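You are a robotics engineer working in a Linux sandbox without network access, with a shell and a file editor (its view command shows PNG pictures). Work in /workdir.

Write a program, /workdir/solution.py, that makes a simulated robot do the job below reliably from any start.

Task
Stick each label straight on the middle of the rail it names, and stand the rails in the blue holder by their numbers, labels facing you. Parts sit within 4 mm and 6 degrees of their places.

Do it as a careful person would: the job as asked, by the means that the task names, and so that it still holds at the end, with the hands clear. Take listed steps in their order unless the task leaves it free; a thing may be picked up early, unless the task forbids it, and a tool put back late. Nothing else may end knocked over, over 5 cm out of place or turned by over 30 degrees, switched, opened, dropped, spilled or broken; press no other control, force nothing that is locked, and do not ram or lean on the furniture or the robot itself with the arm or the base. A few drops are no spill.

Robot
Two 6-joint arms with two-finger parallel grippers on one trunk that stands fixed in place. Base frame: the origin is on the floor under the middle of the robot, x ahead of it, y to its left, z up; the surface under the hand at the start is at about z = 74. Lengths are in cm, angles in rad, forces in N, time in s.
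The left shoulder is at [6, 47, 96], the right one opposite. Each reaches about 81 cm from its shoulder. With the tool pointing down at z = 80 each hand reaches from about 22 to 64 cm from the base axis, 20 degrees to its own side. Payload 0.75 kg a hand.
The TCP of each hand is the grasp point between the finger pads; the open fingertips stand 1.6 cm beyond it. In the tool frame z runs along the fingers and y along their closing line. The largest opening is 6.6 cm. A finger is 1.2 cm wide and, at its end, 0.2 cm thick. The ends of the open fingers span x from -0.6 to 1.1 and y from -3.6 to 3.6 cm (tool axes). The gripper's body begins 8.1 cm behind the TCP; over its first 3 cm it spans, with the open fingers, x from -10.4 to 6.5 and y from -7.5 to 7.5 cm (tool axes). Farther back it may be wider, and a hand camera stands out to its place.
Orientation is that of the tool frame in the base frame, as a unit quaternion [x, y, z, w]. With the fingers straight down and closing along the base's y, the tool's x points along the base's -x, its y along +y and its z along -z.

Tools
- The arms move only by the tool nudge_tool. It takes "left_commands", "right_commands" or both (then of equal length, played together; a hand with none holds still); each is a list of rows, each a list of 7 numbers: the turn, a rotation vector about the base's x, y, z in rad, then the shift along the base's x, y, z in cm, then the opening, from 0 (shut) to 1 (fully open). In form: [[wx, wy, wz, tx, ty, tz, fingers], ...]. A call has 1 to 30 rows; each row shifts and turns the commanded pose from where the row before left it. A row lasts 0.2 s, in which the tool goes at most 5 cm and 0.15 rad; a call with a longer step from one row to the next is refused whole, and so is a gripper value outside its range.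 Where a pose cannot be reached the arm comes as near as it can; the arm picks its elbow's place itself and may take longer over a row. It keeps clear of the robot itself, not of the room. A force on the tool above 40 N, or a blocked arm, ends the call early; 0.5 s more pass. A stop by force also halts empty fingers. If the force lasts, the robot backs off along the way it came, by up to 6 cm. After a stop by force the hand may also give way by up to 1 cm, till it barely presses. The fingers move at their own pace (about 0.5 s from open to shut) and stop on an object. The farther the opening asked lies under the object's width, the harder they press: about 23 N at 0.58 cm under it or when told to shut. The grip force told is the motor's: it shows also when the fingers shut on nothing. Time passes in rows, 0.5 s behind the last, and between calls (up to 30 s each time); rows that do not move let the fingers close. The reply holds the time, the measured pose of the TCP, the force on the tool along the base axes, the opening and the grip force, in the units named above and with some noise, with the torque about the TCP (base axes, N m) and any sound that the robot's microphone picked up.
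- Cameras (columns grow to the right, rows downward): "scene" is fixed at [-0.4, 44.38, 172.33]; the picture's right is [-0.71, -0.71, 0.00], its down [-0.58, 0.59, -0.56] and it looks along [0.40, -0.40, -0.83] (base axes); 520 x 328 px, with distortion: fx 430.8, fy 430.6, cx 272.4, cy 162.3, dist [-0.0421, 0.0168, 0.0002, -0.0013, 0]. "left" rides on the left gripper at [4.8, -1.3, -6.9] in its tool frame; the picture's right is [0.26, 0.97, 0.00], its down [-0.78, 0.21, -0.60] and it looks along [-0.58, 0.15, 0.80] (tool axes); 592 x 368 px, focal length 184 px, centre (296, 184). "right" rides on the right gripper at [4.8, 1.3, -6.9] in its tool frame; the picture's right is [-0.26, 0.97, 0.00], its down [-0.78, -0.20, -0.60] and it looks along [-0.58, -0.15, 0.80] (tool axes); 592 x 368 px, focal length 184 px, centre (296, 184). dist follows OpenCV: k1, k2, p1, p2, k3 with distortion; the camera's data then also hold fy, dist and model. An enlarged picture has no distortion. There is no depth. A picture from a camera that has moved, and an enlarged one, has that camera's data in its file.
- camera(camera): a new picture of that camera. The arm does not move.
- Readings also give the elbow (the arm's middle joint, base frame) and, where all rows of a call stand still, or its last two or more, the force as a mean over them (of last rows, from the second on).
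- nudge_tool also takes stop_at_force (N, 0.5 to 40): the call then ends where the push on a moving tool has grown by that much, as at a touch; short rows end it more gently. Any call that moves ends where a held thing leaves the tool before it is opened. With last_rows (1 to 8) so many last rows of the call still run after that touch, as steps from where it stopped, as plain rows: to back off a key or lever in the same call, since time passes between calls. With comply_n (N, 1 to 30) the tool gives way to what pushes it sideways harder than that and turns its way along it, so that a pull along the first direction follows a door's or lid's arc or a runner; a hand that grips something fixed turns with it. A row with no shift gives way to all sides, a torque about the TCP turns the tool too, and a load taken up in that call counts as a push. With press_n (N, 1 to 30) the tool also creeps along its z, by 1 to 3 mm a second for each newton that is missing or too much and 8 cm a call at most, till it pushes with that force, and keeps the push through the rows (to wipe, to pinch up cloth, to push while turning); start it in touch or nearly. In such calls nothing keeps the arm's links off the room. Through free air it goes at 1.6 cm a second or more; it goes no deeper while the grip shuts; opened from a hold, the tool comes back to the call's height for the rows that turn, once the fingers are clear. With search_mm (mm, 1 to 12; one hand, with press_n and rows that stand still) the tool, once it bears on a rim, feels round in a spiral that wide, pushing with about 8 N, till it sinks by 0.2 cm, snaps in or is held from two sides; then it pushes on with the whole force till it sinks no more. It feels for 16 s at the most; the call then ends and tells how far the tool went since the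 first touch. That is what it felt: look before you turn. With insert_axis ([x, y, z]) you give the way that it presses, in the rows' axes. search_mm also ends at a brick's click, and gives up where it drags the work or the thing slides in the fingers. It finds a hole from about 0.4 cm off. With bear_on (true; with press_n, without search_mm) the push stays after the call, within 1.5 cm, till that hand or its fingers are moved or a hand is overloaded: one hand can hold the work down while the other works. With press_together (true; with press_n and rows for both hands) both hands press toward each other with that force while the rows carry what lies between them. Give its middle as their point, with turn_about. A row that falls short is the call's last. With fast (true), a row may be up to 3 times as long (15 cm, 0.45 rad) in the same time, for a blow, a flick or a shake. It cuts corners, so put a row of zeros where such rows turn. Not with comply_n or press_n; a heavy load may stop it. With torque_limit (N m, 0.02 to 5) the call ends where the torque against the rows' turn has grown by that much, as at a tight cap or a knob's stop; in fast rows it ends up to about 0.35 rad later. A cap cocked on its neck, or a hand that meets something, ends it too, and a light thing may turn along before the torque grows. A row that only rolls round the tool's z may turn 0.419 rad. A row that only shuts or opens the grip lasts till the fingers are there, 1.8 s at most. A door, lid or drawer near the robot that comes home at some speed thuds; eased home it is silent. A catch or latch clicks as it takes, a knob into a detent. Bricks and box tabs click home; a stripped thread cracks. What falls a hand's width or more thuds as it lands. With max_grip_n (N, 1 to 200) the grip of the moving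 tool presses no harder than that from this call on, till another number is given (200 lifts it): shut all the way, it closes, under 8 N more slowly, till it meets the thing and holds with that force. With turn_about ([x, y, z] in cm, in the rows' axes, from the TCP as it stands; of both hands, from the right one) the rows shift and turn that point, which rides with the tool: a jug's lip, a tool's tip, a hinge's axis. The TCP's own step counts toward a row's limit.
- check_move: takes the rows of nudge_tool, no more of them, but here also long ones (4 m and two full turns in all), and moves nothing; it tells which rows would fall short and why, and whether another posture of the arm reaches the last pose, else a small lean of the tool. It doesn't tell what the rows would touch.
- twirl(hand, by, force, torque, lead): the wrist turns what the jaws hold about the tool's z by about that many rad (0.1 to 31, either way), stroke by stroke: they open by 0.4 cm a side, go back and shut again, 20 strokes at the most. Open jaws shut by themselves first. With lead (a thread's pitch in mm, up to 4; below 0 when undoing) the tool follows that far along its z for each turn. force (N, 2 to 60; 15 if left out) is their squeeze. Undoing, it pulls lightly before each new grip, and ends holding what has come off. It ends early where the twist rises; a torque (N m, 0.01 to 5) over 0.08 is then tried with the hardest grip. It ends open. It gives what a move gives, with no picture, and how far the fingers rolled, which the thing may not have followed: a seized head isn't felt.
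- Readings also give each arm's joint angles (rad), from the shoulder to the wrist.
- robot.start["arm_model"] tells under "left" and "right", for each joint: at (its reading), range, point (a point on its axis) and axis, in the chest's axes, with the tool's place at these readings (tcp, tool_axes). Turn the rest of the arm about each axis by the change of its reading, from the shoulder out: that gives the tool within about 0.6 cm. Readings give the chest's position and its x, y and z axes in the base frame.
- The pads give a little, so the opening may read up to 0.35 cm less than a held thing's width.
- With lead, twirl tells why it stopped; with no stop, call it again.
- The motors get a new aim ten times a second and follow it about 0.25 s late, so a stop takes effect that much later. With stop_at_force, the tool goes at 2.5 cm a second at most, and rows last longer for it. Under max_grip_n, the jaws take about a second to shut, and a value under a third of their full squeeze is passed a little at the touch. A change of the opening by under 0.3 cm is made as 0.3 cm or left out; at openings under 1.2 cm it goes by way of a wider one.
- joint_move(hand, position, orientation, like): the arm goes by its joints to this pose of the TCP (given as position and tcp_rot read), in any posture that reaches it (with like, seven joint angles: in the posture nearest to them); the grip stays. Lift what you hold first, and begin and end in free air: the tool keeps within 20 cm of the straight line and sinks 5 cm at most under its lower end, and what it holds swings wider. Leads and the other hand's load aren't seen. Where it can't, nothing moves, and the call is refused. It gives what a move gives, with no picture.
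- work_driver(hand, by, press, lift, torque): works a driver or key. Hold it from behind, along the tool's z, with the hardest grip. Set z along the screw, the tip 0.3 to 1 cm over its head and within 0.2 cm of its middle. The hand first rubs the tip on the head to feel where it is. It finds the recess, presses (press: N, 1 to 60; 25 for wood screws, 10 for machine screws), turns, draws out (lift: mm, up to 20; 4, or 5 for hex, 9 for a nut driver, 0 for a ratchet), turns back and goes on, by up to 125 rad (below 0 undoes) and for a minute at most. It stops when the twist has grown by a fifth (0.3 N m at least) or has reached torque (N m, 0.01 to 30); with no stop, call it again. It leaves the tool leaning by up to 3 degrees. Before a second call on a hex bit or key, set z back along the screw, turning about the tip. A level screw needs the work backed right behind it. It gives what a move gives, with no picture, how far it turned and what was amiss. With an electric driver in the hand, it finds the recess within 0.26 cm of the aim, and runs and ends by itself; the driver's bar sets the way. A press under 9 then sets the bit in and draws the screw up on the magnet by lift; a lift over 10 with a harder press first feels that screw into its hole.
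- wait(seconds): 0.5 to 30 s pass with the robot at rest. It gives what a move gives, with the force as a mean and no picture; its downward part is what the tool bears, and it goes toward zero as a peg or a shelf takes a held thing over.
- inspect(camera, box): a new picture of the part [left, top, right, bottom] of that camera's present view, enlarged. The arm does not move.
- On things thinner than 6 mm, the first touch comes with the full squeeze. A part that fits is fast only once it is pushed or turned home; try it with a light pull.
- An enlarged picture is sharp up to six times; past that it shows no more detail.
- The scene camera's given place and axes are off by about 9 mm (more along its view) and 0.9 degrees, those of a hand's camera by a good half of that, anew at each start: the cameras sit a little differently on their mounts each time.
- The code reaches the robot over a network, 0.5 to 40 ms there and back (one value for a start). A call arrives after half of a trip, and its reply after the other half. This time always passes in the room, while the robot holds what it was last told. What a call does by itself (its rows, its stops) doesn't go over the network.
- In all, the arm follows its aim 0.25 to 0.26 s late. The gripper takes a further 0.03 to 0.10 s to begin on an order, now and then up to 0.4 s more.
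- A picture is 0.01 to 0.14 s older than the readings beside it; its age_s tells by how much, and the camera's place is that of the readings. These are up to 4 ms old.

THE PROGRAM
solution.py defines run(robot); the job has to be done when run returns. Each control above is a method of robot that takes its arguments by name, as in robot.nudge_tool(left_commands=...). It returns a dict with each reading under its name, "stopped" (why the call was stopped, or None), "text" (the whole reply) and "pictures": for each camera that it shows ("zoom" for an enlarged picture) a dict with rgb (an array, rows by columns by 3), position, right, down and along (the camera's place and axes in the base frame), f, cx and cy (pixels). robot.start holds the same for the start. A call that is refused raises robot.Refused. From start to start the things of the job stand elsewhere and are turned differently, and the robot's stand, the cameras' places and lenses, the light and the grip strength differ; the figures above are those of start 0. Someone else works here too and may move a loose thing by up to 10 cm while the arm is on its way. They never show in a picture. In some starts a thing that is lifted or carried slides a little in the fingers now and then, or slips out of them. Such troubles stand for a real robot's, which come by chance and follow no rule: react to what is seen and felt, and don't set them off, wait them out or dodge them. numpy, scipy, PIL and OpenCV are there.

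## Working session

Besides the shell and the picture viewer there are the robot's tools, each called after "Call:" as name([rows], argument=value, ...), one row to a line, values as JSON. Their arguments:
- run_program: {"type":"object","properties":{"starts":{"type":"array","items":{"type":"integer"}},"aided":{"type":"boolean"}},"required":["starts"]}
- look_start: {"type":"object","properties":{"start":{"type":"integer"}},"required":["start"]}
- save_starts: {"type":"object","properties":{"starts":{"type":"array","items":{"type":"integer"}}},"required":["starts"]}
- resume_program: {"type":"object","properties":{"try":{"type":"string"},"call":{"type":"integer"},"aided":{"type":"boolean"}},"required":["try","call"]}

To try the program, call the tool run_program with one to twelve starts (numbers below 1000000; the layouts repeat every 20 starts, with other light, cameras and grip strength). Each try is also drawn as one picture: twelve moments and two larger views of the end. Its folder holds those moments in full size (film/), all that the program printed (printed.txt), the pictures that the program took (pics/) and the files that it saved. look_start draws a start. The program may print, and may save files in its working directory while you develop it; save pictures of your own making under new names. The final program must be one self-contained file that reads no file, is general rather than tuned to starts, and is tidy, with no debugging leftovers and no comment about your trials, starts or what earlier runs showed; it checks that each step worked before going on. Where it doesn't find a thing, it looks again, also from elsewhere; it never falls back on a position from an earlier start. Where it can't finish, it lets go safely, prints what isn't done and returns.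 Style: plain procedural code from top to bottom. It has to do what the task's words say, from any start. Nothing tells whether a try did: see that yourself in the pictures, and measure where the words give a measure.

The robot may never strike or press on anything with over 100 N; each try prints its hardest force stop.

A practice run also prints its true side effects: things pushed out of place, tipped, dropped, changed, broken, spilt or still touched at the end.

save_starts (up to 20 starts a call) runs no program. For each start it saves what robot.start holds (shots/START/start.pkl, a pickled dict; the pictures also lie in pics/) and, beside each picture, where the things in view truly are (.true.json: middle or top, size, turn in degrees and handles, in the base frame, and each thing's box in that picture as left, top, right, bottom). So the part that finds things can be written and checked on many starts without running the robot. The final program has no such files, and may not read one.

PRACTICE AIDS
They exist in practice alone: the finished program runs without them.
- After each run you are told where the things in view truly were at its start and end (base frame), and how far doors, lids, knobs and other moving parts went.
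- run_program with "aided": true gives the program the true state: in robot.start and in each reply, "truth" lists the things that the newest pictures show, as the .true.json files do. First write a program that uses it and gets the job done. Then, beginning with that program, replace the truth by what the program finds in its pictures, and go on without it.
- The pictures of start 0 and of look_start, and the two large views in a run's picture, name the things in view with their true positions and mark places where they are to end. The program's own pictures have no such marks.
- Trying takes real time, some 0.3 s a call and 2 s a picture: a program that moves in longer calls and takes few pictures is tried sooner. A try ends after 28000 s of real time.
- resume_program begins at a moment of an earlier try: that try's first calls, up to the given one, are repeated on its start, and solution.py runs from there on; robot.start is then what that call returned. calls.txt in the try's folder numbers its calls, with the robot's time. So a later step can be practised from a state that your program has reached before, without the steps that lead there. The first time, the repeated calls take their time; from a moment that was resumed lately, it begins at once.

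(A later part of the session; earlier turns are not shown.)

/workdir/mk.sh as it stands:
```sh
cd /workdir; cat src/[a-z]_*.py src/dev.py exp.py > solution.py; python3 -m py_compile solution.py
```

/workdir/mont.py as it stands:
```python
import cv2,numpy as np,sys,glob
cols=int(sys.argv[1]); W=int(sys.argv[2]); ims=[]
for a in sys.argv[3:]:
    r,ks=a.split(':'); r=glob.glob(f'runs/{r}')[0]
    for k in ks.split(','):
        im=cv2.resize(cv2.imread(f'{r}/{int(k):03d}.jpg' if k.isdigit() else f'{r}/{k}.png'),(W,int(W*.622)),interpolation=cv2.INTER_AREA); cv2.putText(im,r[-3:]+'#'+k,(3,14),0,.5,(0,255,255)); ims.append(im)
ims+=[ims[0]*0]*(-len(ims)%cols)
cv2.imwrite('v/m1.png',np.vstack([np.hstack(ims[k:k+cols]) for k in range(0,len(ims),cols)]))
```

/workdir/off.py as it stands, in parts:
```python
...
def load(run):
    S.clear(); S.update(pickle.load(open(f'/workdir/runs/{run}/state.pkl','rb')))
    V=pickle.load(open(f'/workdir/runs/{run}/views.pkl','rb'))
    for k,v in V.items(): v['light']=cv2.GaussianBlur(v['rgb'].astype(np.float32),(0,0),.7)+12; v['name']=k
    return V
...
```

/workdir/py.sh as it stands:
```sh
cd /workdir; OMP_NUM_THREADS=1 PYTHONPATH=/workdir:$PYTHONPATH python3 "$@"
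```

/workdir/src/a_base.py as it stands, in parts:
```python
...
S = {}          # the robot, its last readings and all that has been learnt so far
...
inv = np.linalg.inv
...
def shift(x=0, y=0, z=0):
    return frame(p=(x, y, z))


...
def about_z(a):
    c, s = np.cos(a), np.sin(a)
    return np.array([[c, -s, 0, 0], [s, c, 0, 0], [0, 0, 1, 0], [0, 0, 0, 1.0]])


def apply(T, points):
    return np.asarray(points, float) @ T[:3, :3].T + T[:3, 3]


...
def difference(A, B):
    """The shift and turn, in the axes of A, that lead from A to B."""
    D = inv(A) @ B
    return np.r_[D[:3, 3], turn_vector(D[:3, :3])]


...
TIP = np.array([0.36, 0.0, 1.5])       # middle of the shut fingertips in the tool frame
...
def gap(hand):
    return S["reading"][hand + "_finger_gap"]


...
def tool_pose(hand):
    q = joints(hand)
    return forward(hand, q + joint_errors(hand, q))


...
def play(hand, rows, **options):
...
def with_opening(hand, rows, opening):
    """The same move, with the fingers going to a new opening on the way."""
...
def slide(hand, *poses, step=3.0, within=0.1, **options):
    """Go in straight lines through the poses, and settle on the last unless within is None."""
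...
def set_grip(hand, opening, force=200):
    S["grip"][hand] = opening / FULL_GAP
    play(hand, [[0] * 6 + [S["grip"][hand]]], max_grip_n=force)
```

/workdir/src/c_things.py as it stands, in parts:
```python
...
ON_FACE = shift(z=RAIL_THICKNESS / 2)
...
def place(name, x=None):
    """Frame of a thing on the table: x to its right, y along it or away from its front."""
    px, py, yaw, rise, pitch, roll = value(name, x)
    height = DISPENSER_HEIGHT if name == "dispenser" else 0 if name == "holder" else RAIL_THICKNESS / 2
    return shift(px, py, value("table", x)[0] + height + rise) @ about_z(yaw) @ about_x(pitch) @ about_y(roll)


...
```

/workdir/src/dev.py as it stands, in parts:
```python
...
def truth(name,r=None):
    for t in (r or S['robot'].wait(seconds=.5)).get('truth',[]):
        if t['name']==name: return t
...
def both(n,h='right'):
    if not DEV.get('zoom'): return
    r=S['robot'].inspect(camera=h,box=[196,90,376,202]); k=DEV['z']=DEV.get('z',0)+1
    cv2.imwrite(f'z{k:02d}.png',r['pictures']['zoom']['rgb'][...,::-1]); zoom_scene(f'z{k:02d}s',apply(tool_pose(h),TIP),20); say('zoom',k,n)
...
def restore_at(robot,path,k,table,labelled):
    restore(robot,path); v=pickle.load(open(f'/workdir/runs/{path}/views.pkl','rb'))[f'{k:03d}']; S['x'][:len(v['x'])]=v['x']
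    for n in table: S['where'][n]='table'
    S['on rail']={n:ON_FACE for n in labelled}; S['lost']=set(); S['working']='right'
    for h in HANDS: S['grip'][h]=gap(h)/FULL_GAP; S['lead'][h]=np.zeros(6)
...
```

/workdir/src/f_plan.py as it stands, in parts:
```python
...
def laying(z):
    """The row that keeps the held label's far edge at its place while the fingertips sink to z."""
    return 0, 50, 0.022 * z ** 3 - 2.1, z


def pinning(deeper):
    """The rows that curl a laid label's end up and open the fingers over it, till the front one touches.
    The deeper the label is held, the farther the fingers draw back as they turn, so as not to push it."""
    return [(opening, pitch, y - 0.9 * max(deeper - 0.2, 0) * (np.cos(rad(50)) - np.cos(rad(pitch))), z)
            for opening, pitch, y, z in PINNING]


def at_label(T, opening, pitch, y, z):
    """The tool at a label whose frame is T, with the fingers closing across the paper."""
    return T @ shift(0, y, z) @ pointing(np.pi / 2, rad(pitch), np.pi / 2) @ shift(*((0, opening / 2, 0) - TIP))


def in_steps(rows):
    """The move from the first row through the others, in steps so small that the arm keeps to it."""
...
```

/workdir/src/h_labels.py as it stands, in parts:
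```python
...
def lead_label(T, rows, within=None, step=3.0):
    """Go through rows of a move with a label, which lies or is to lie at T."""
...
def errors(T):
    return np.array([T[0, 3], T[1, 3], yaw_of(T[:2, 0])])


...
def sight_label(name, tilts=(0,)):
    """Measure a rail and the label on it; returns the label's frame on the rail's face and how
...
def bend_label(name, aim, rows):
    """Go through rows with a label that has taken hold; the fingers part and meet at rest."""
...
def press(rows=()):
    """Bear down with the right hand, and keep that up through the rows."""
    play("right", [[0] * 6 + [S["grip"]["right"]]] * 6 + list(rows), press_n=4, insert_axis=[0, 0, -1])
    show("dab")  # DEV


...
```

View /workdir/v/m1.png

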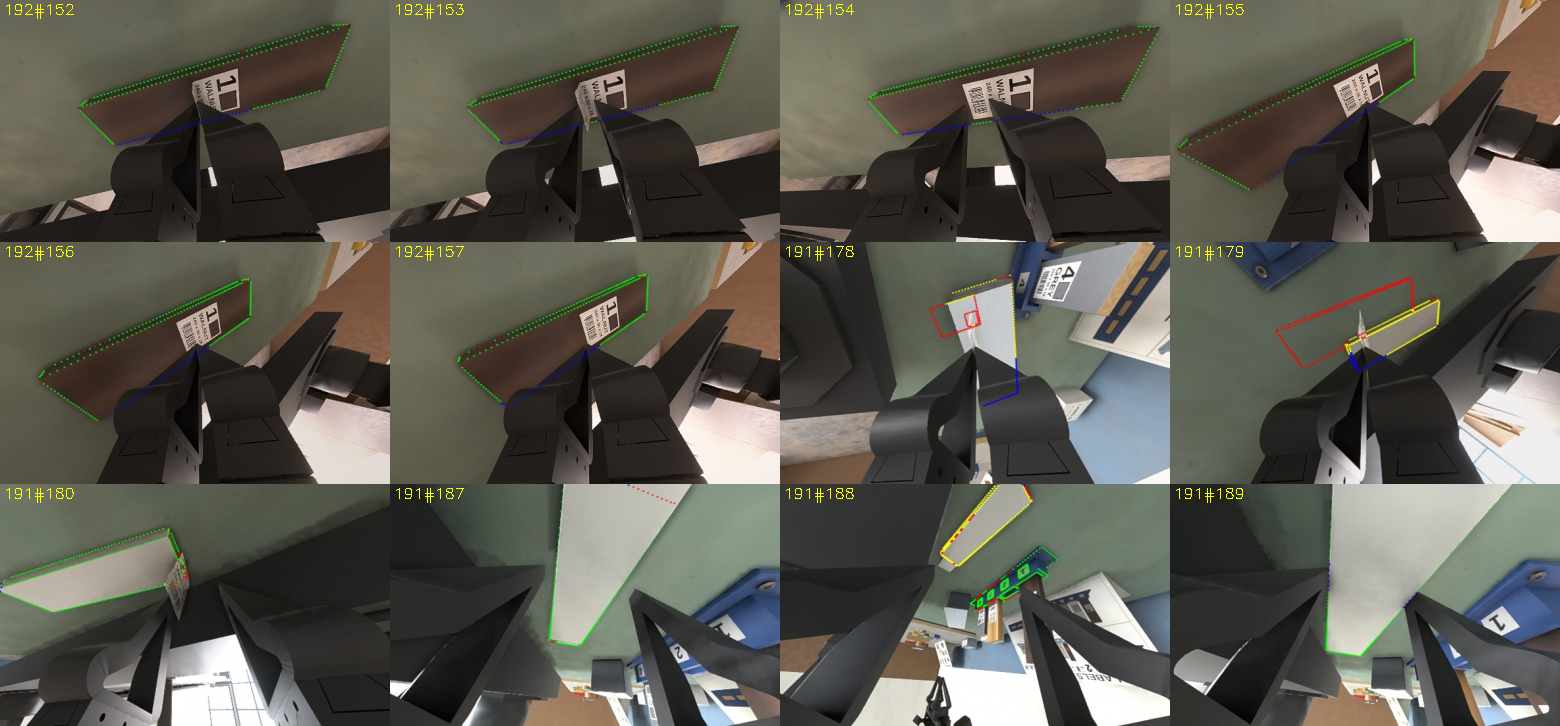

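```bash
cd /workdir && grep -E "#150\]" runs/096_start192/log.txt | cut -c1-40 | head -1; t=$(grep -E "#150\]" runs/096_start192/log.txt | head -1 | sed -E 's/\[([0-9]+)s.*/\1/'); awk -v t=$t '$2>t-1 && $2<t+3' runs/096_start192/calls.txt | tr '\n' ';'; cat > exp.py <<'E'
def run(robot):
    name='walnut'
    restore_at(robot,'096_start192',150,[name],['grey','oak','white']); S['grip']['right']=0; S['label in hand']=name
    aim=shift(-.22,.32)@about_z(.01); DEV['zoom']=1
    def tr():
        seen,tilt=sight_label(name,(0,.15,.3)); print(np.degrees(np.arctan2(-tool_pose('right')[2,2],(inv(place(name))@tool_pose('right'))[1,2])).round(),gap('right'),apply(inv(place(name) @ ON_FACE) @ tool_pose("right"), TIP - (0, gap("right") / 2, 0))[1:].round(2),seen is not None and (errors(seen)[1].round(2).item(),round(np.degrees(tilt))),S['reading']['right_ft_force'][2],end=' | ')
    tr()
    rows=[laying(1.15),*pinning(.32)]
    for k in range(1,len(rows)):
        bend_label(name,aim,rows[k-1:k+1]); tr()
        if k in (2,3,4): both(k)
E
bash mk.sh
```

```text
[849s #150] match walnut [0.05 0.01] [-0
747 848.5 s nudge_tool;748 849.2 s nudge_tool;749 849.2 s camera;750 850.6 s wait;751 851.3 s nudge_tool;
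```

Call:
resume_program(try="096_start192", call=750)

```text
start 192: the program ran to its end; ended at 877 s after 40 calls; force stops 0; side effects: lb label walnut is still touched; picture: runs/097_start192/film.png
truly, at the start (base frame, cm): walnut rail middle [32.8, 8.7, 74.9], turned -90.0 degrees; walnut rail label middle [45.3, -49.6, 81.6], turned -104.0 degrees; white rail middle [32.9, 30.7, 74.9], turned -104.0 degrees; white rail label middle [48.3, -38.0, 81.6], turned -104.0 degrees; oak rail middle [40.4, 16.8, 74.9], turned -93.0 degrees; oak rail label middle [43.8, -55.4, 81.6], turned -104.0 degrees; grey rail middle [26.6, -9.0, 74.9], turned 176.0 degrees; grey rail label middle [46.8, -43.8, 81.6], turned -104.0 degrees; labelling leaflet middle [70.6, -9.1, 87.3], turned -107.0 degrees; ribbon box middle [80.0, 29.0, 76.5], turned -100.0 degrees
truly, at the end (base frame, cm): walnut rail middle [32.4, -11.8, 74.9], turned 1.0 degrees; walnut rail label middle [32.4, -12.7, 76.8], turned -179.0 degrees; white rail middle [47.1, -9.3, 85.3], turned 90.0 degrees; oak rail middle [47.1, -16.7, 83.8], turned -90.0 degrees; oak rail label middle [46.1, -16.5, 83.6], turned -90.0 degrees; grey rail middle [47.0, -23.9, 82.3], turned -90.0 degrees; grey rail label middle [46.1, -23.8, 82.2], turned -90.0 degrees; labelling leaflet middle [70.6, -9.1, 87.3], turned -107.0 degrees; part label dispenser middle [50.1, -47.7, 77.7], turned -104.0 degrees
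50.0 0.03 [-1.87  1.16] (0.06, 0) 4.0 | 68.0 0.03 [-1.49  1.27] (0.07, 0) -1.8 | 85.0 0.03 [-1.1   1.29] (0.03, 0) -2.7 | 85.0 1.23 [-1.49  1.28] (-0.06, 0) -3.2 | 95.0 2.02 [-1.42  1.57] (-0.09, 3) -3.2 | 102.0 3.23 [-1.37  1.66] (-0.06, 1) -3.3 | 110.0 3.23 [-1.29  1.72] (0.0, 0) -4.0 | 110.0 3.23 [-1.49  1.28] (-0.06, 0) 1.7 |
```

```bash
cd /workdir && d=$(ls -d runs/* | tail -1); python3 mont.py 3 500 ${d#runs/}:z01,z02,z03,z01s,z02s,z03s
```

```text
(no output)
```

View /workdir/v/m1.png

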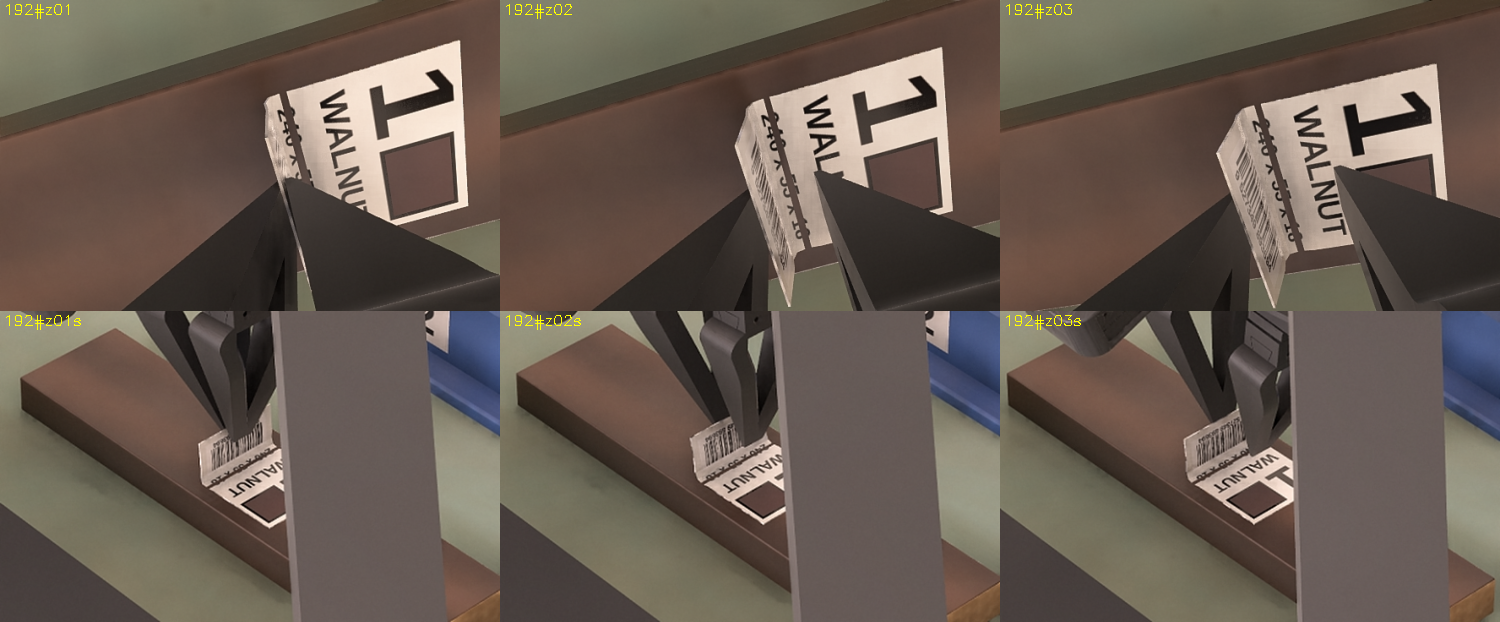

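```bash
cd /workdir && cat > an44.py <<'E'
import sys,re,glob,numpy as np
seqs=[]
for pat in sys.argv[1:]:
  for d in sorted(glob.glob(f'runs/{pat}*')):
    try: L=open(d+'/log.txt').read().split('\n')
    except: continue
    cur=None; dep=None; m=None; tip=None
    for l in L:
        if not l.startswith('['): continue
        t,r=l.split(']',1); r=r.strip(); v=[float(x) for x in re.findall(r'-?\d+\.?\d*',r)]
        if r.startswith('depth'): dep=v[0]
        if r.startswith('match'): m=v; nm=r.split()[1]
        if r.startswith('tip'):
            tip=v[:3]
            if cur is not None: cur['rows'].append((tip[1],tip[2],m[1],m[3],m[4]))
        if r.startswith('aim'): cur=dict(run=d[5:8]+'_'+d[14:],name=nm,d=dep,a=v[1],rows=[(tip[1],tip[2],m[1],m[3],m[4])]); seqs.append(cur)
        if r.startswith(('dab','peel','steer')): 
            if cur: cur['end']=r[:5]
            cur=None
print(len(seqs))
for s in seqs:
    R=np.array(s['rows'])
    if len(R)>1 and (abs(np.diff(R[:,2]))>.35).any() or s.get('end')=='steer':
        print(s['run'],s['name'],s['d'],s['a'],s.get('end'),' '.join(f'{100*y:.0f},{100*z:.0f}|{100*e:.0f},{t:.0f}'+'?'*(q<.75) for y,z,e,t,q in R))
full=np.array([s['rows'] for s in seqs if len(s['rows'])==8]); print(len(full)); print(full.mean(0).round(2).T[:4]); print(full.std(0).round(2).T[:4])
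E
python3 an44.py 07 089 096
```

```text
71Traceback (most recent call last):
  File "/workdir/an44.py", line 24, in <module>
    print(s['run'],s['name'],s['d'],s['a'],s.get('end'),' '.join(f'{100*y:.0f},{100*z:.0f}|{100*e:.0f},{t:.0f}'+'?'*(q<.75) for y,z,e,t,q in R))
                                                        ~~~~~~~~^^^^^^^^^^^^^^^^^^^^^^^^^^^^^^^^^^^^^^^^^^^^^^^^^^^^^^^^^^^^^^^^^^^^^^^^^^^^^^^
  File "/workdir/an44.py", line 24, in <genexpr>
    print(s['run'],s['name'],s['d'],s['a'],s.get('end'),' '.join(f'{100*y:.0f},{100*z:.0f}|{100*e:.0f},{t:.0f}'+'?'*(q<.75) for y,z,e,t,q in R))
                                                                                                                ~~~^^~~~~~~
TypeError: can't multiply sequence by non-int of type 'numpy.bool'
```

```bash
cd /workdir && sed -i "s/'?'\*(q<.75)/'?'*int(q<.75)/" an44.py; python3 an44.py 06[5-9] 07 089 096; ls -d runs/0[67]* | cut -c6-8 | uniq -c | tr '\n' ' ' | tr -s ' '
```

```text
118
065_121 walnut 0.72 0.5 peel  -166,118|-81,0? -126,122|24,0 -99,170|18,0 -101,171|17,0 -156,166|15,2
065_124 grey 0.87 0.5 steer -149,109|10,2 -128,133|4,0 -98,164|3,0 -140,160|3,0 -157,167|86,19
069_120 grey 0.94 0.52 peel  -155,111|6,5 -130,138|9,0 -99,173|5,0 -164,160|4,0 -159,178|2,0 -154,170|2,1 -148,192|3,1 -142,131|80,3
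069_126 walnut 0.94 0.17 steer -194,130|-9,0 -156,129|-6,0 -131,154|-16,4 -205,152|-20,0 -159,138|-32,5 -129,145|136,14
069_127 oak -8.94 0.5 dab [ -159,132|-193,13? -141,148|-190,1? -105,168|-191,4? -169,161|-140,10? -150,187|-51,1? -163,176|54,0? -155,170|96,8? -167,149|38,6?
075_126 oak 1.59 0.94 peel  -105,121|16,4 -71,144|14,0 -48,181|11,0 -57,173|9,1 -27,182|8,1 0,143|70,0
075_126 oak 1.59 0.95 steer -121,137|6,4 -98,150|8,3 -65,162|10,2 -103,161|8,1 -116,161|95,18
089_171 grey -4.9 0.5 None -158,121|-206,21? -96,324|-8,35 -123,263|7,22 -134,227|3,15 -137,223|5,14 -130,230|8,15 -130,203|17,11 -132,186|25,7 -131,183|27,7 -143,151|27,5
096_192 white 0.71 0.47 steer -160,132|21,0 -126,115|23,0 -97,154|15,0 -96,161|7,0 -130,142|77,14
096_192 walnut 0.81 0.32 peel  -188,115|1,0 -146,126|8,0 -115,134|-2,0 -155,147|-6,0 -137,150|152,0
98
[[-1.79 -1.49 -1.13 -1.62 -1.56 -1.53 -1.48 -1.59]
 [ 1.26  1.36  1.63  1.57  1.64  1.62  1.75  1.34]
 [ 0.03 -0.01 -0.05 -0.06 -0.06 -0.04 -0.02 -0.02]
 [ 2.86  0.16  0.43  0.33  2.2   1.16  0.97  1.09]]
[[0.15 0.13 0.11 0.26 0.16 0.13 0.11 0.14]
 [0.1  0.09 0.12 0.11 0.14 0.12 0.13 0.1 ]
 [0.22 0.21 0.21 0.17 0.11 0.12 0.15 0.15]
 [2.41 0.66 0.86 1.09 1.76 1.07 1.2  1.15]]
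 1 060 1 061 1 062 1 063 1 064 4 065 1 066 1 067 3 068 8 069 10 070 1 071 8 072 6 073 1 074 1 075 1 076 1 077 12 078 1 079 
```

```bash
cd /workdir && cat >> an44.py <<'E'
print(np.sort((full[:,3,0]-full[:,2,0]).round(2))[::-1][:30])
print('lowest z at 85', np.sort(full[:,2,1])[:8], 'hinge', np.sort([s['rows'][2][1]-(2-s['d']) for s in seqs if len(s['rows'])==8 and s['d'] and s['d']>0])[:10].round(2))
print('hinge at 95', np.sort([s['rows'][4][1]-(2-s['d']) for s in seqs if len(s['rows'])==8 and s['d'] and s['d']>0])[:10].round(2))
E
python3 an44.py 06[5-9] 07 089 096 | tail -5; cat > an41.py <<'E'
from off import *
V=load('096_start192'); print([(k,V[k]['gap']) for k in V if 110<=int(k)<=120 or 150<=int(k)<=155])
E
bash py.sh an41.py; grep -E "#11[2-5]\]" runs/096_start192/log.txt | grep tip | cut -c1-50;  awk '$2>634 && $2<650' runs/096_start192/calls.txt | tr '\n' ';' | sed 's/ s / /g; s/nudge_tool/n/g'
```

```text
[ 0.08  0.08  0.04  0.01  0.    0.   -0.02 -0.03 -0.04 -0.04 -0.05 -0.05
 -0.06 -0.07 -0.08 -0.1  -0.1  -0.13 -0.23 -0.26 -0.29 -0.29 -0.35 -0.36
 -0.36 -0.48 -0.48 -0.48 -0.49 -0.49]
lowest z at 85 [1.36 1.37 1.38 1.38 1.39 1.4  1.44 1.45] hinge [-0.45 -0.29 -0.25 -0.25 -0.18 -0.16 -0.14 -0.11 -0.09 -0.04]
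hinge at 95 [-0.51 -0.49 -0.31 -0.18 -0.18 -0.14 -0.13 -0.11 -0.1  -0.08]
[('110', 0.0), ('111', 0.0), ('112', 0.0), ('113', 0.0), ('114', 0.0), ('115', 1.2), ('116', 2.0), ('117', 2.0), ('118', 3.2), ('119', 3.2), ('120', 3.2), ('150', 0.03), ('151', 0.03), ('152', 0.03), ('153', 1.23), ('154', 2.02), ('155', 0.0)]
[612s #112] tip [-0.07 -1.6   1.32] ('rail true-es
[616s #113] tip [-0.04 -1.26  1.15] ('rail true-es
[620s #114] tip [-0.03 -0.97  1.54] ('rail true-es
[622s #115] tip [-0.03 -0.96  1.61] ('rail true-es
566 634.5 n;567 635.2 n;568 635.2 camera;569 636.5 wait;570 637.4 n;571 638.2 n;572 638.2 camera;573 639.5 wait;574 643.0 n;575 643.0 camera;576 644.3 wait;577 645.0 n;578 645.0 camera;579 646.2 wait;580 649.8 n;
```

```bash
cd /workdir && cat > exp_pin.py <<'E'
def setup(robot):
    global name,aim
    name='walnut'
    restore_at(robot,'096_start192',150,[name],['grey','oak','white']); S['grip']['right']=0; S['label in hand']=name
    aim=shift(-.22,.32)@about_z(.01); DEV['zoom']=1; DEV['r0']=place(name)
def tr():
    seen,tilt=sight_label(name,(0,.15,.3)); p=apply(inv(place(name) @ ON_FACE) @ tool_pose("right"), TIP - (0, gap("right") / 2, 0))
    t=truth(name+' rail label',S['reading']); 
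    print(f"{100*p[1]:.0f},{100*p[2]:.0f}|"+(f"{100*errors(seen)[1]:.0f},{np.degrees(tilt):.0f}" if seen is not None else '?')+f" r{10*difference(DEV['r0'],place(name))[1]:.0f}"+(f" h{10*(t['foot_top_z'][1]-75.8):.0f} t{t['tilt']:.0f}" if t else '')+f" f{S['reading']['right_ft_force'][2]:.0f}",end='; ')
    return seen is not None and abs(errors(seen)[1])<.5
def go(rows):
    for k in range(1,len(rows)):
        bend_label(name,aim,rows[k-1:k+1])
        if not tr(): return False
    return True
E
cat exp_pin.py > exp.py; cat >> exp.py <<'E'
def run(robot):
    setup(robot); tr()
    go([laying(1.15),*pinning(.32)[:3]]+[(1.25,85,y,1.5) for y in np.arange(-1.9,0,.25)])
E
bash mk.sh
```

```text
(no output)
```

Call:
resume_program(try="096_start192", call=750, aided=true)

```text
start 192: the program ran to its end; ended at 879 s after 41 calls; force stops 0; side effects: lb label walnut is still touched; picture: runs/098_start192/film.png
truly, at the start (base frame, cm): walnut rail middle [32.8, 8.7, 74.9], turned -90.0 degrees; walnut rail label middle [45.3, -49.6, 81.6], turned -104.0 degrees; white rail middle [32.9, 30.7, 74.9], turned -104.0 degrees; white rail label middle [48.3, -38.0, 81.6], turned -104.0 degrees; oak rail middle [40.4, 16.8, 74.9], turned -93.0 degrees; oak rail label middle [43.8, -55.4, 81.6], turned -104.0 degrees; grey rail middle [26.6, -9.0, 74.9], turned 176.0 degrees; grey rail label middle [46.8, -43.8, 81.6], turned -104.0 degrees; labelling leaflet middle [70.6, -9.1, 87.3], turned -107.0 degrees; ribbon box middle [80.0, 29.0, 76.5], turned -100.0 degrees
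truly, at the end (base frame, cm): walnut rail middle [32.5, -12.0, 74.9], turned 1.0 degrees; walnut rail label middle [32.5, -13.6, 77.8], turned -179.0 degrees; white rail middle [47.1, -9.3, 85.3], turned 90.0 degrees; white rail label middle [46.1, -9.2, 85.5], turned -90.0 degrees; oak rail middle [47.1, -16.7, 83.8], turned -90.0 degrees; oak rail label middle [46.1, -16.5, 83.6], turned -90.0 degrees; grey rail middle [47.0, -23.9, 82.3], turned -90.0 degrees; grey rail label middle [46.1, -23.8, 82.2], turned -90.0 degrees; labelling leaflet middle [70.6, -9.1, 87.3], turned -107.0 degrees; part label dispenser middle [50.1, -47.7, 77.7], turned -104.0 degrees
-187,116|7,0 r3 h17 t4 f4; -143,121|8,0 r2 h19 t0 f-1; -103,151|8,1 r1 h22 t6 f-3; -185,147|-4,0 r3 h22 t8 f-4; -149,150|-11,0 r4 h21 t1 f-4; -119,140|-5,0 r2 h32 t40 f-2; -101,141|-4,0 r2 h33 t43 f-4; -79,152|-7,0 r3 h34 t46 f-3; -47,150|-7,0 r3 h36 t53 f-4; -28,153|-7,0 r2 h37 t57 f-4; -2,138|-8,0 r3 h38 t66 f-4; 34,158|-4,1 r2 h40 t72 f-4;
```

```bash
cd /workdir && cat > an45.py <<'E'
import sys,re,glob,numpy as np
seqs=[]
for pat in sys.argv[1:]:
  for d in sorted(glob.glob(f'runs/{pat}*')):
    try: L=open(d+'/log.txt').read().split('\n')
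    except: continue
    cur=None; dep=None; m=None; tip=None
    for l in L:
        if not l.startswith('['): continue
        t,r=l.split(']',1); r=r.strip(); v=[float(x) for x in re.findall(r'-?\d+\.?\d*',r)]
        if r.startswith('depth'): dep=v[0]
        if r.startswith('match'): m=v; nm=r.split()[1]
        if r.startswith('tip'):
            row=(v[1],v[2],m[1],m[3],2*(v[-1]-.9) if len(v)>5 else np.nan)
            if cur is not None: cur['rows'].append(row)
        if r.startswith('aim') and dep and dep>0: cur=dict(run=d[5:8]+'_'+d[14:],name=nm[:2],d=dep,a=v[1],rows=[row]); seqs.append(cur)
        if r.startswith(('dab','peel','steer')): 
            if cur: cur['end']=r[:4]
            cur=None
print(len(seqs))
for s in seqs:
    R=np.array(s['rows'])
    if (R[3:,4]>2.75).any() or (R[3:,4]<1.2).any(): print(s['run'],s['name'],s['d'],s.get('end'),' '.join(f'{100*y:.0f},{100*z:.0f}|{10*e:.0f},h{10*h:.0f}' for y,z,e,t,h in R[2:]))
full=np.array([s['rows'] for s in seqs if len(s['rows'])==8]); print(len(full)); print(np.nanmean(full,0).round(2).T); print(np.nanstd(full,0).round(2).T)
cr=full[:,7,2]-full[:,0,2]; print('creep',cr.mean().round(2),cr.std().round(2))
E
python3 an45.py 07 089 096
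```

```text
70
074_126 wa 0.24 None -88,333|1,h0 -175,130|2,h0
074_126 wa 0.24 dab  -121,151|-1,h0 -191,155|-1,h0 -157,158|-1,h0 -120,154|0,h0 -134,172|0,h0 -152,131|-0,h0
074_126 oa 0.64 dab  -110,149|1,h20 -175,144|2,h20 -179,138|2,h28 -179,168|1,h28 -161,162|2,h30 -160,141|2,h28
075_126 oa 1.59 peel -62,180|-0,h36 -68,174|-1,h34 -57,175|-0,h34
075_126 oa 1.59 peel -48,181|1,h34 -57,173|1,h34 -27,182|1,h34 0,143|7,h30
075_126 oa 1.59 stee -65,162|1,h32 -103,161|1,h32 -116,161|10,h32
075_126 wh 0.93 dab  -96,179|1,h28 -160,175|1,h26 -148,174|1,h26 -143,179|1,h28 -117,162|1,h26 -166,134|1,h22
089_120 oa 0.78 dab  -112,155|-1,h26 -175,153|-1,h24 -143,162|-1,h26 -149,158|-1,h24 -143,187|-1,h28 -141,119|-1,h20
089_120 wa 1.03 dab  -97,154|1,h26 -157,149|1,h26 -138,164|0,h28 -138,148|0,h26 -142,173|1,h28 -132,140|1,h24
089_127 wh 0.55 dab  -105,157|-0,h22 -105,154|-0,h22 -131,163|-0,h24 -139,153|-0,h32 -144,163|-0,h32 -143,127|-0,h32
089_129 wh 0.49 dab  -107,172|0,h22 -165,166|-0,h22 -163,160|-0,h30 -163,153|-0,h30 -145,168|-1,h32 -155,139|-1,h32
089_161 oa 0.82 dab  -119,163|-0,h22 -132,154|-1,h22 -153,175|-0,h24 -154,174|-0,h22 -154,185|-0,h24 -138,130|-0,h34
089_161 wh 0.77 dab  -98,168|1,h24 -121,171|-0,h24 -143,163|-0,h32 -144,160|0,h32 -126,157|0,h34 -159,128|0,h32
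089_162 wh 0.5 dab  -121,154|-0,h20 -178,148|-0,h20 -160,162|-0,h30 -159,163|-0,h30 -148,174|-0,h32 -139,123|-0,h32
089_171 oa 0.68 dab  -108,138|0,h24 -165,133|0,h24 -150,151|0,h24 -138,181|0,h28 -144,165|0,h26 -146,144|1,h32
089_171 wa 0.55 dab  -106,172|1,h26 -163,162|1,h26 -145,179|1,h26 -136,182|1,h26 -139,187|0,h34 -139,128|1,h32
096_181 wa 0.85 dab  -95,177|0,h26 -159,168|-0,h26 -152,186|-1,h28 -142,184|-0,h28 -128,167|-0,h26 -155,129|-0,h22
096_183 wh 0.77 dab  -122,161|-1,h24 -126,156|-1,h22 -136,169|0,h32 -142,145|0,h32 -128,169|1,h34 -154,128|1,h32
096_184 wh 0.52 dab  -92,164|2,h24 -84,156|1,h24 -151,168|1,h24 -138,167|1,h26 -141,196|2,h32 -169,137|1,h28
096_184 wa 1.37 dab  -95,159|-1,h30 -101,153|-1,h30 -106,156|-2,h30 -116,151|-1,h30 -120,165|-1,h30 -152,125|-1,h32
096_185 gr 1.17 dab  -92,175|-0,h30 -149,165|-0,h30 -136,169|-0,h30 -143,170|-0,h30 -144,195|-0,h32 -155,129|1,h24
096_185 wa 0.58 dab  -110,150|1,h22 -106,149|0,h20 -165,150|1,h30 -138,148|1,h32 -146,165|1,h34 -134,128|1,h34
096_188 oa 0.4 dab  -113,172|-1,h24 -177,170|-1,h24 -139,181|-1,h26 -144,175|-1,h34 -149,169|-1,h34 -163,162|-1,h32
096_190 wh 0.74 dab  -124,147|-0,h20 -153,141|-0,h20 -146,146|-0,h32 -153,149|-0,h30 -157,166|-0,h32 -146,116|-1,h32
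096_191 gr 1.07 dab  -90,164|2,h26 -94,165|2,h26 -91,151|1,h36 -140,149|1,h34 -134,157|1,h34 -137,137|1,h34
096_191 wa 0.68 dab  -111,175|-1,h28 -173,162|-2,h26 -150,187|-1,h28 -164,177|-1,h26 -139,205|-1,h30 -160,144|-2,h24
096_192 wh 0.71 stee -97,154|2,h24 -96,161|1,h24 -130,142|8,h30
096_192 wa 0.81 peel -115,134|-0,h22 -155,147|-1,h22 -137,150|15,h0
56
[[-1.77 -1.47 -1.11 -1.57 -1.51 -1.48 -1.43 -1.55]
 [ 1.27  1.36  1.63  1.58  1.63  1.62  1.73  1.32]
 [ 0.09  0.04 -0.   -0.01 -0.03 -0.02 -0.   -0.  ]
 [ 2.79  0.2   0.51  0.23  2.36  1.28  0.88  0.95]
 [ 1.86  2.06  2.33  2.3   2.49  2.48  2.6   2.31]]
[[0.16 0.13 0.11 0.27 0.17 0.12 0.11 0.13]
 [0.09 0.09 0.11 0.1  0.14 0.13 0.13 0.09]
 [0.07 0.09 0.09 0.1  0.09 0.09 0.11 0.11]
 [2.03 0.83 0.93 0.56 1.84 1.18 1.02 1.  ]
 [0.31 0.34 0.39 0.39 0.48 0.5  0.54 0.61]]
creep -0.09 0.1
```

```bash
cd /workdir && cat exp_pin.py > exp.py; cat >> exp.py <<'E'
def run(robot):
    setup(robot); tr()
    set_grip('right',0.5); print('g',gap('right'),S['reading']['right_grip_force']); tr()
    set_grip('right',0.01); print('g',gap('right'),S['reading']['right_grip_force']); tr()
    for row in in_steps([laying(1.3),(0,68,-1.86,1.4),(0,85,-1.45,1.6),(0,93,-1.3,1.6)]):
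        slide('right',at_label(place(name)@ON_FACE@aim,*row),within=None)
    tr(); print('g',gap('right'),S['reading']['right_grip_force']); both(1)
    for f in (3,6,10):
        play("right", [[0] * 6 + [S["grip"]["right"]]] * 8, press_n=f, insert_axis=[0, 0, -1]); tr()
    both(2)
    back = tool_pose("right")[:3, 1] * (0 - 6.4) / 2
    press(with_opening("right", [[0, 0, 0, *back, 0]], 6.4)); tr(); both(3)
E
bash mk.sh
```

```text
(no output)
```

Call:
resume_program(try="096_start192", call=750, aided=true)

```text
start 192: the program ran to its end; ended at 882 s after 38 calls; force stops 0; side effects: lb label walnut is still touched; picture: runs/099_start192/film.png
truly, at the start (base frame, cm): walnut rail middle [32.8, 8.7, 74.9], turned -90.0 degrees; walnut rail label middle [45.3, -49.6, 81.6], turned -104.0 degrees; white rail middle [32.9, 30.7, 74.9], turned -104.0 degrees; white rail label middle [48.3, -38.0, 81.6], turned -104.0 degrees; oak rail middle [40.4, 16.8, 74.9], turned -93.0 degrees; oak rail label middle [43.8, -55.4, 81.6], turned -104.0 degrees; grey rail middle [26.6, -9.0, 74.9], turned 176.0 degrees; grey rail label middle [46.8, -43.8, 81.6], turned -104.0 degrees; labelling leaflet middle [70.6, -9.1, 87.3], turned -107.0 degrees; ribbon box middle [80.0, 29.0, 76.5], turned -100.0 degrees
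truly, at the end (base frame, cm): walnut rail middle [33.1, -9.7, 74.9], turned 1.0 degrees; walnut rail label middle [33.1, -9.7, 75.8], turned -179.0 degrees; white rail middle [47.1, -9.3, 85.3], turned 90.0 degrees; white rail label middle [46.1, -9.2, 85.5], turned -90.0 degrees; oak rail middle [47.1, -16.7, 83.8], turned -90.0 degrees; oak rail label middle [46.1, -16.5, 83.6], turned -90.0 degrees; grey rail middle [47.0, -23.9, 82.3], turned -90.0 degrees; grey rail label middle [46.1, -23.8, 82.2], turned -90.0 degrees; labelling leaflet middle [70.6, -9.1, 87.3], turned -107.0 degrees; part label dispenser middle [50.1, -47.7, 77.7], turned -104.0 degrees
-187,116|7,0 r3 h17 t4 f4; g 0.45 0.0
-207,108|9,0 r2 h16 t5 f3; g 0.03 31.7
-188,116|4,0 r1 h17 t2 f1; -104,153|-7,0 r3 h21 t3 f-3; g 0.03 31.7
-106,149|-9,1 r-0 h20 t0 f6; -104,133|-10,2 r-0 h20 t0 f7; -105,94|-10,2 r-0 h20 t0 f10; -668,53|-207,1 r-0 h1 t0 f6;
```

```bash
cd /workdir && d=$(ls -d runs/* | tail -1); python3 mont.py 3 400 ${d#runs/}:z01,z02,z03,z01s,z02s,z03s
```

```text
(no output)
```

View /workdir/v/m1.png

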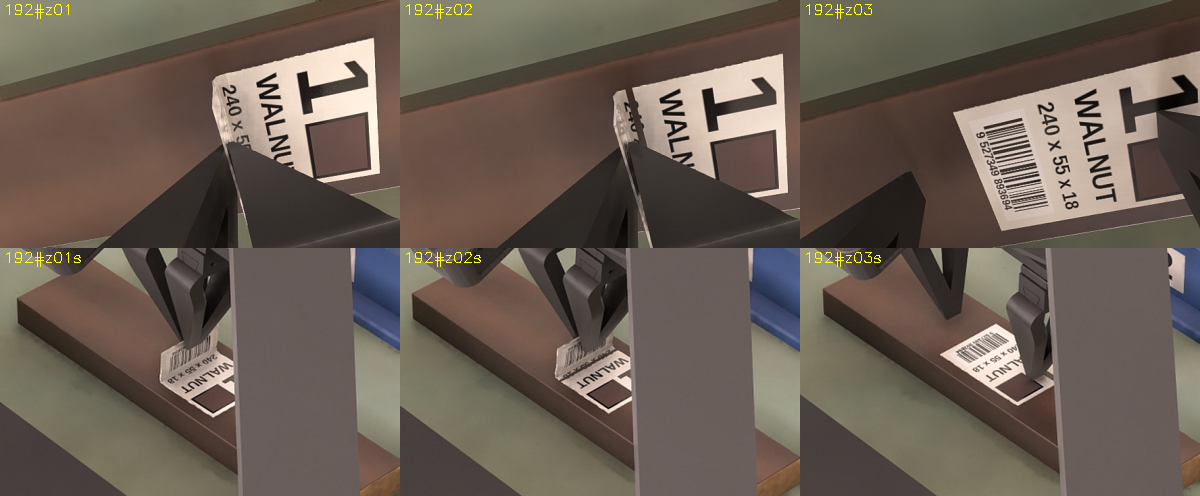

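```bash
cd /workdir && cat exp_pin.py > exp.py; cat >> exp.py <<'E'
def run(robot):
    setup(robot); tr()
    lead_label(place(name)@ON_FACE@aim,in_steps([laying(1.3),(0,68,-1.86,1.4),(0,85,-1.45,1.6),(0,93,-1.3,1.6)]))
    tr()
    for f in (12,12,12,16):
        play("right", [[0] * 6 + [S["grip"]["right"]]] * 8, press_n=f, insert_axis=[0, 0, -1]); tr()
    both(1)
    press(); tr()
    back = tool_pose("right")[:3, 1] * (0 - 2.4) / 2
    press(with_opening("right", [[0, 0, 0, *back, 0]], 2.4)); tr(); both(2)
    press(with_opening("right", [[0, 0, 0, *back, 0]], 4.8)); tr(); both(3)
E
bash mk.sh
```

```text
(no output)
```

Call:
resume_program(try="096_start192", call=750, aided=true)

```text
start 192: the program ran to its end; ended at 886 s after 41 calls; force stops 0; side effects: lb label walnut is still touched; picture: runs/100_start192/film.png
truly, at the start (base frame, cm): walnut rail middle [32.8, 8.7, 74.9], turned -90.0 degrees; walnut rail label middle [45.3, -49.6, 81.6], turned -104.0 degrees; white rail middle [32.9, 30.7, 74.9], turned -104.0 degrees; white rail label middle [48.3, -38.0, 81.6], turned -104.0 degrees; oak rail middle [40.4, 16.8, 74.9], turned -93.0 degrees; oak rail label middle [43.8, -55.4, 81.6], turned -104.0 degrees; grey rail middle [26.6, -9.0, 74.9], turned 176.0 degrees; grey rail label middle [46.8, -43.8, 81.6], turned -104.0 degrees; labelling leaflet middle [70.6, -9.1, 87.3], turned -107.0 degrees; ribbon box middle [80.0, 29.0, 76.5], turned -100.0 degrees
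truly, at the end (base frame, cm): walnut rail middle [32.8, -12.6, 74.9], turned 1.0 degrees; walnut rail label middle [32.8, -12.6, 75.8], turned -179.0 degrees; white rail middle [47.1, -9.3, 85.3], turned 90.0 degrees; white rail label middle [46.1, -9.2, 85.5], turned -90.0 degrees; oak rail middle [47.1, -16.7, 83.8], turned -90.0 degrees; oak rail label middle [46.1, -16.5, 83.6], turned -90.0 degrees; grey rail middle [47.0, -23.9, 82.3], turned -90.0 degrees; grey rail label middle [46.1, -23.8, 82.2], turned -90.0 degrees; labelling leaflet middle [70.6, -9.1, 87.3], turned -107.0 degrees; part label dispenser middle [50.1, -47.7, 77.7], turned -104.0 degrees
-187,116|7,0 r3 h17 t4 f4; -88,154|3,1 r2 h23 t7 f-4; -101,97|-10,2 r-2 h20 t0 f8; -106,42|-8,1 r-1 h20 t0 f12; -107,12|-9,1 r-2 h20 t0 f13; -107,3|-9,1 r-2 h20 t0 f15; -110,11|-9,1 r-1 h20 t0 f5; -327,27|-4,0 r5 h1 t0 f10; -585,43|2,0 r7 h1 t0 f7;
```

```bash
cd /workdir && d=$(ls -d runs/* | tail -1); python3 mont.py 3 400 ${d#runs/}:z01,z02,z03,z01s,z02s,z03s
```

```text
(no output)
```

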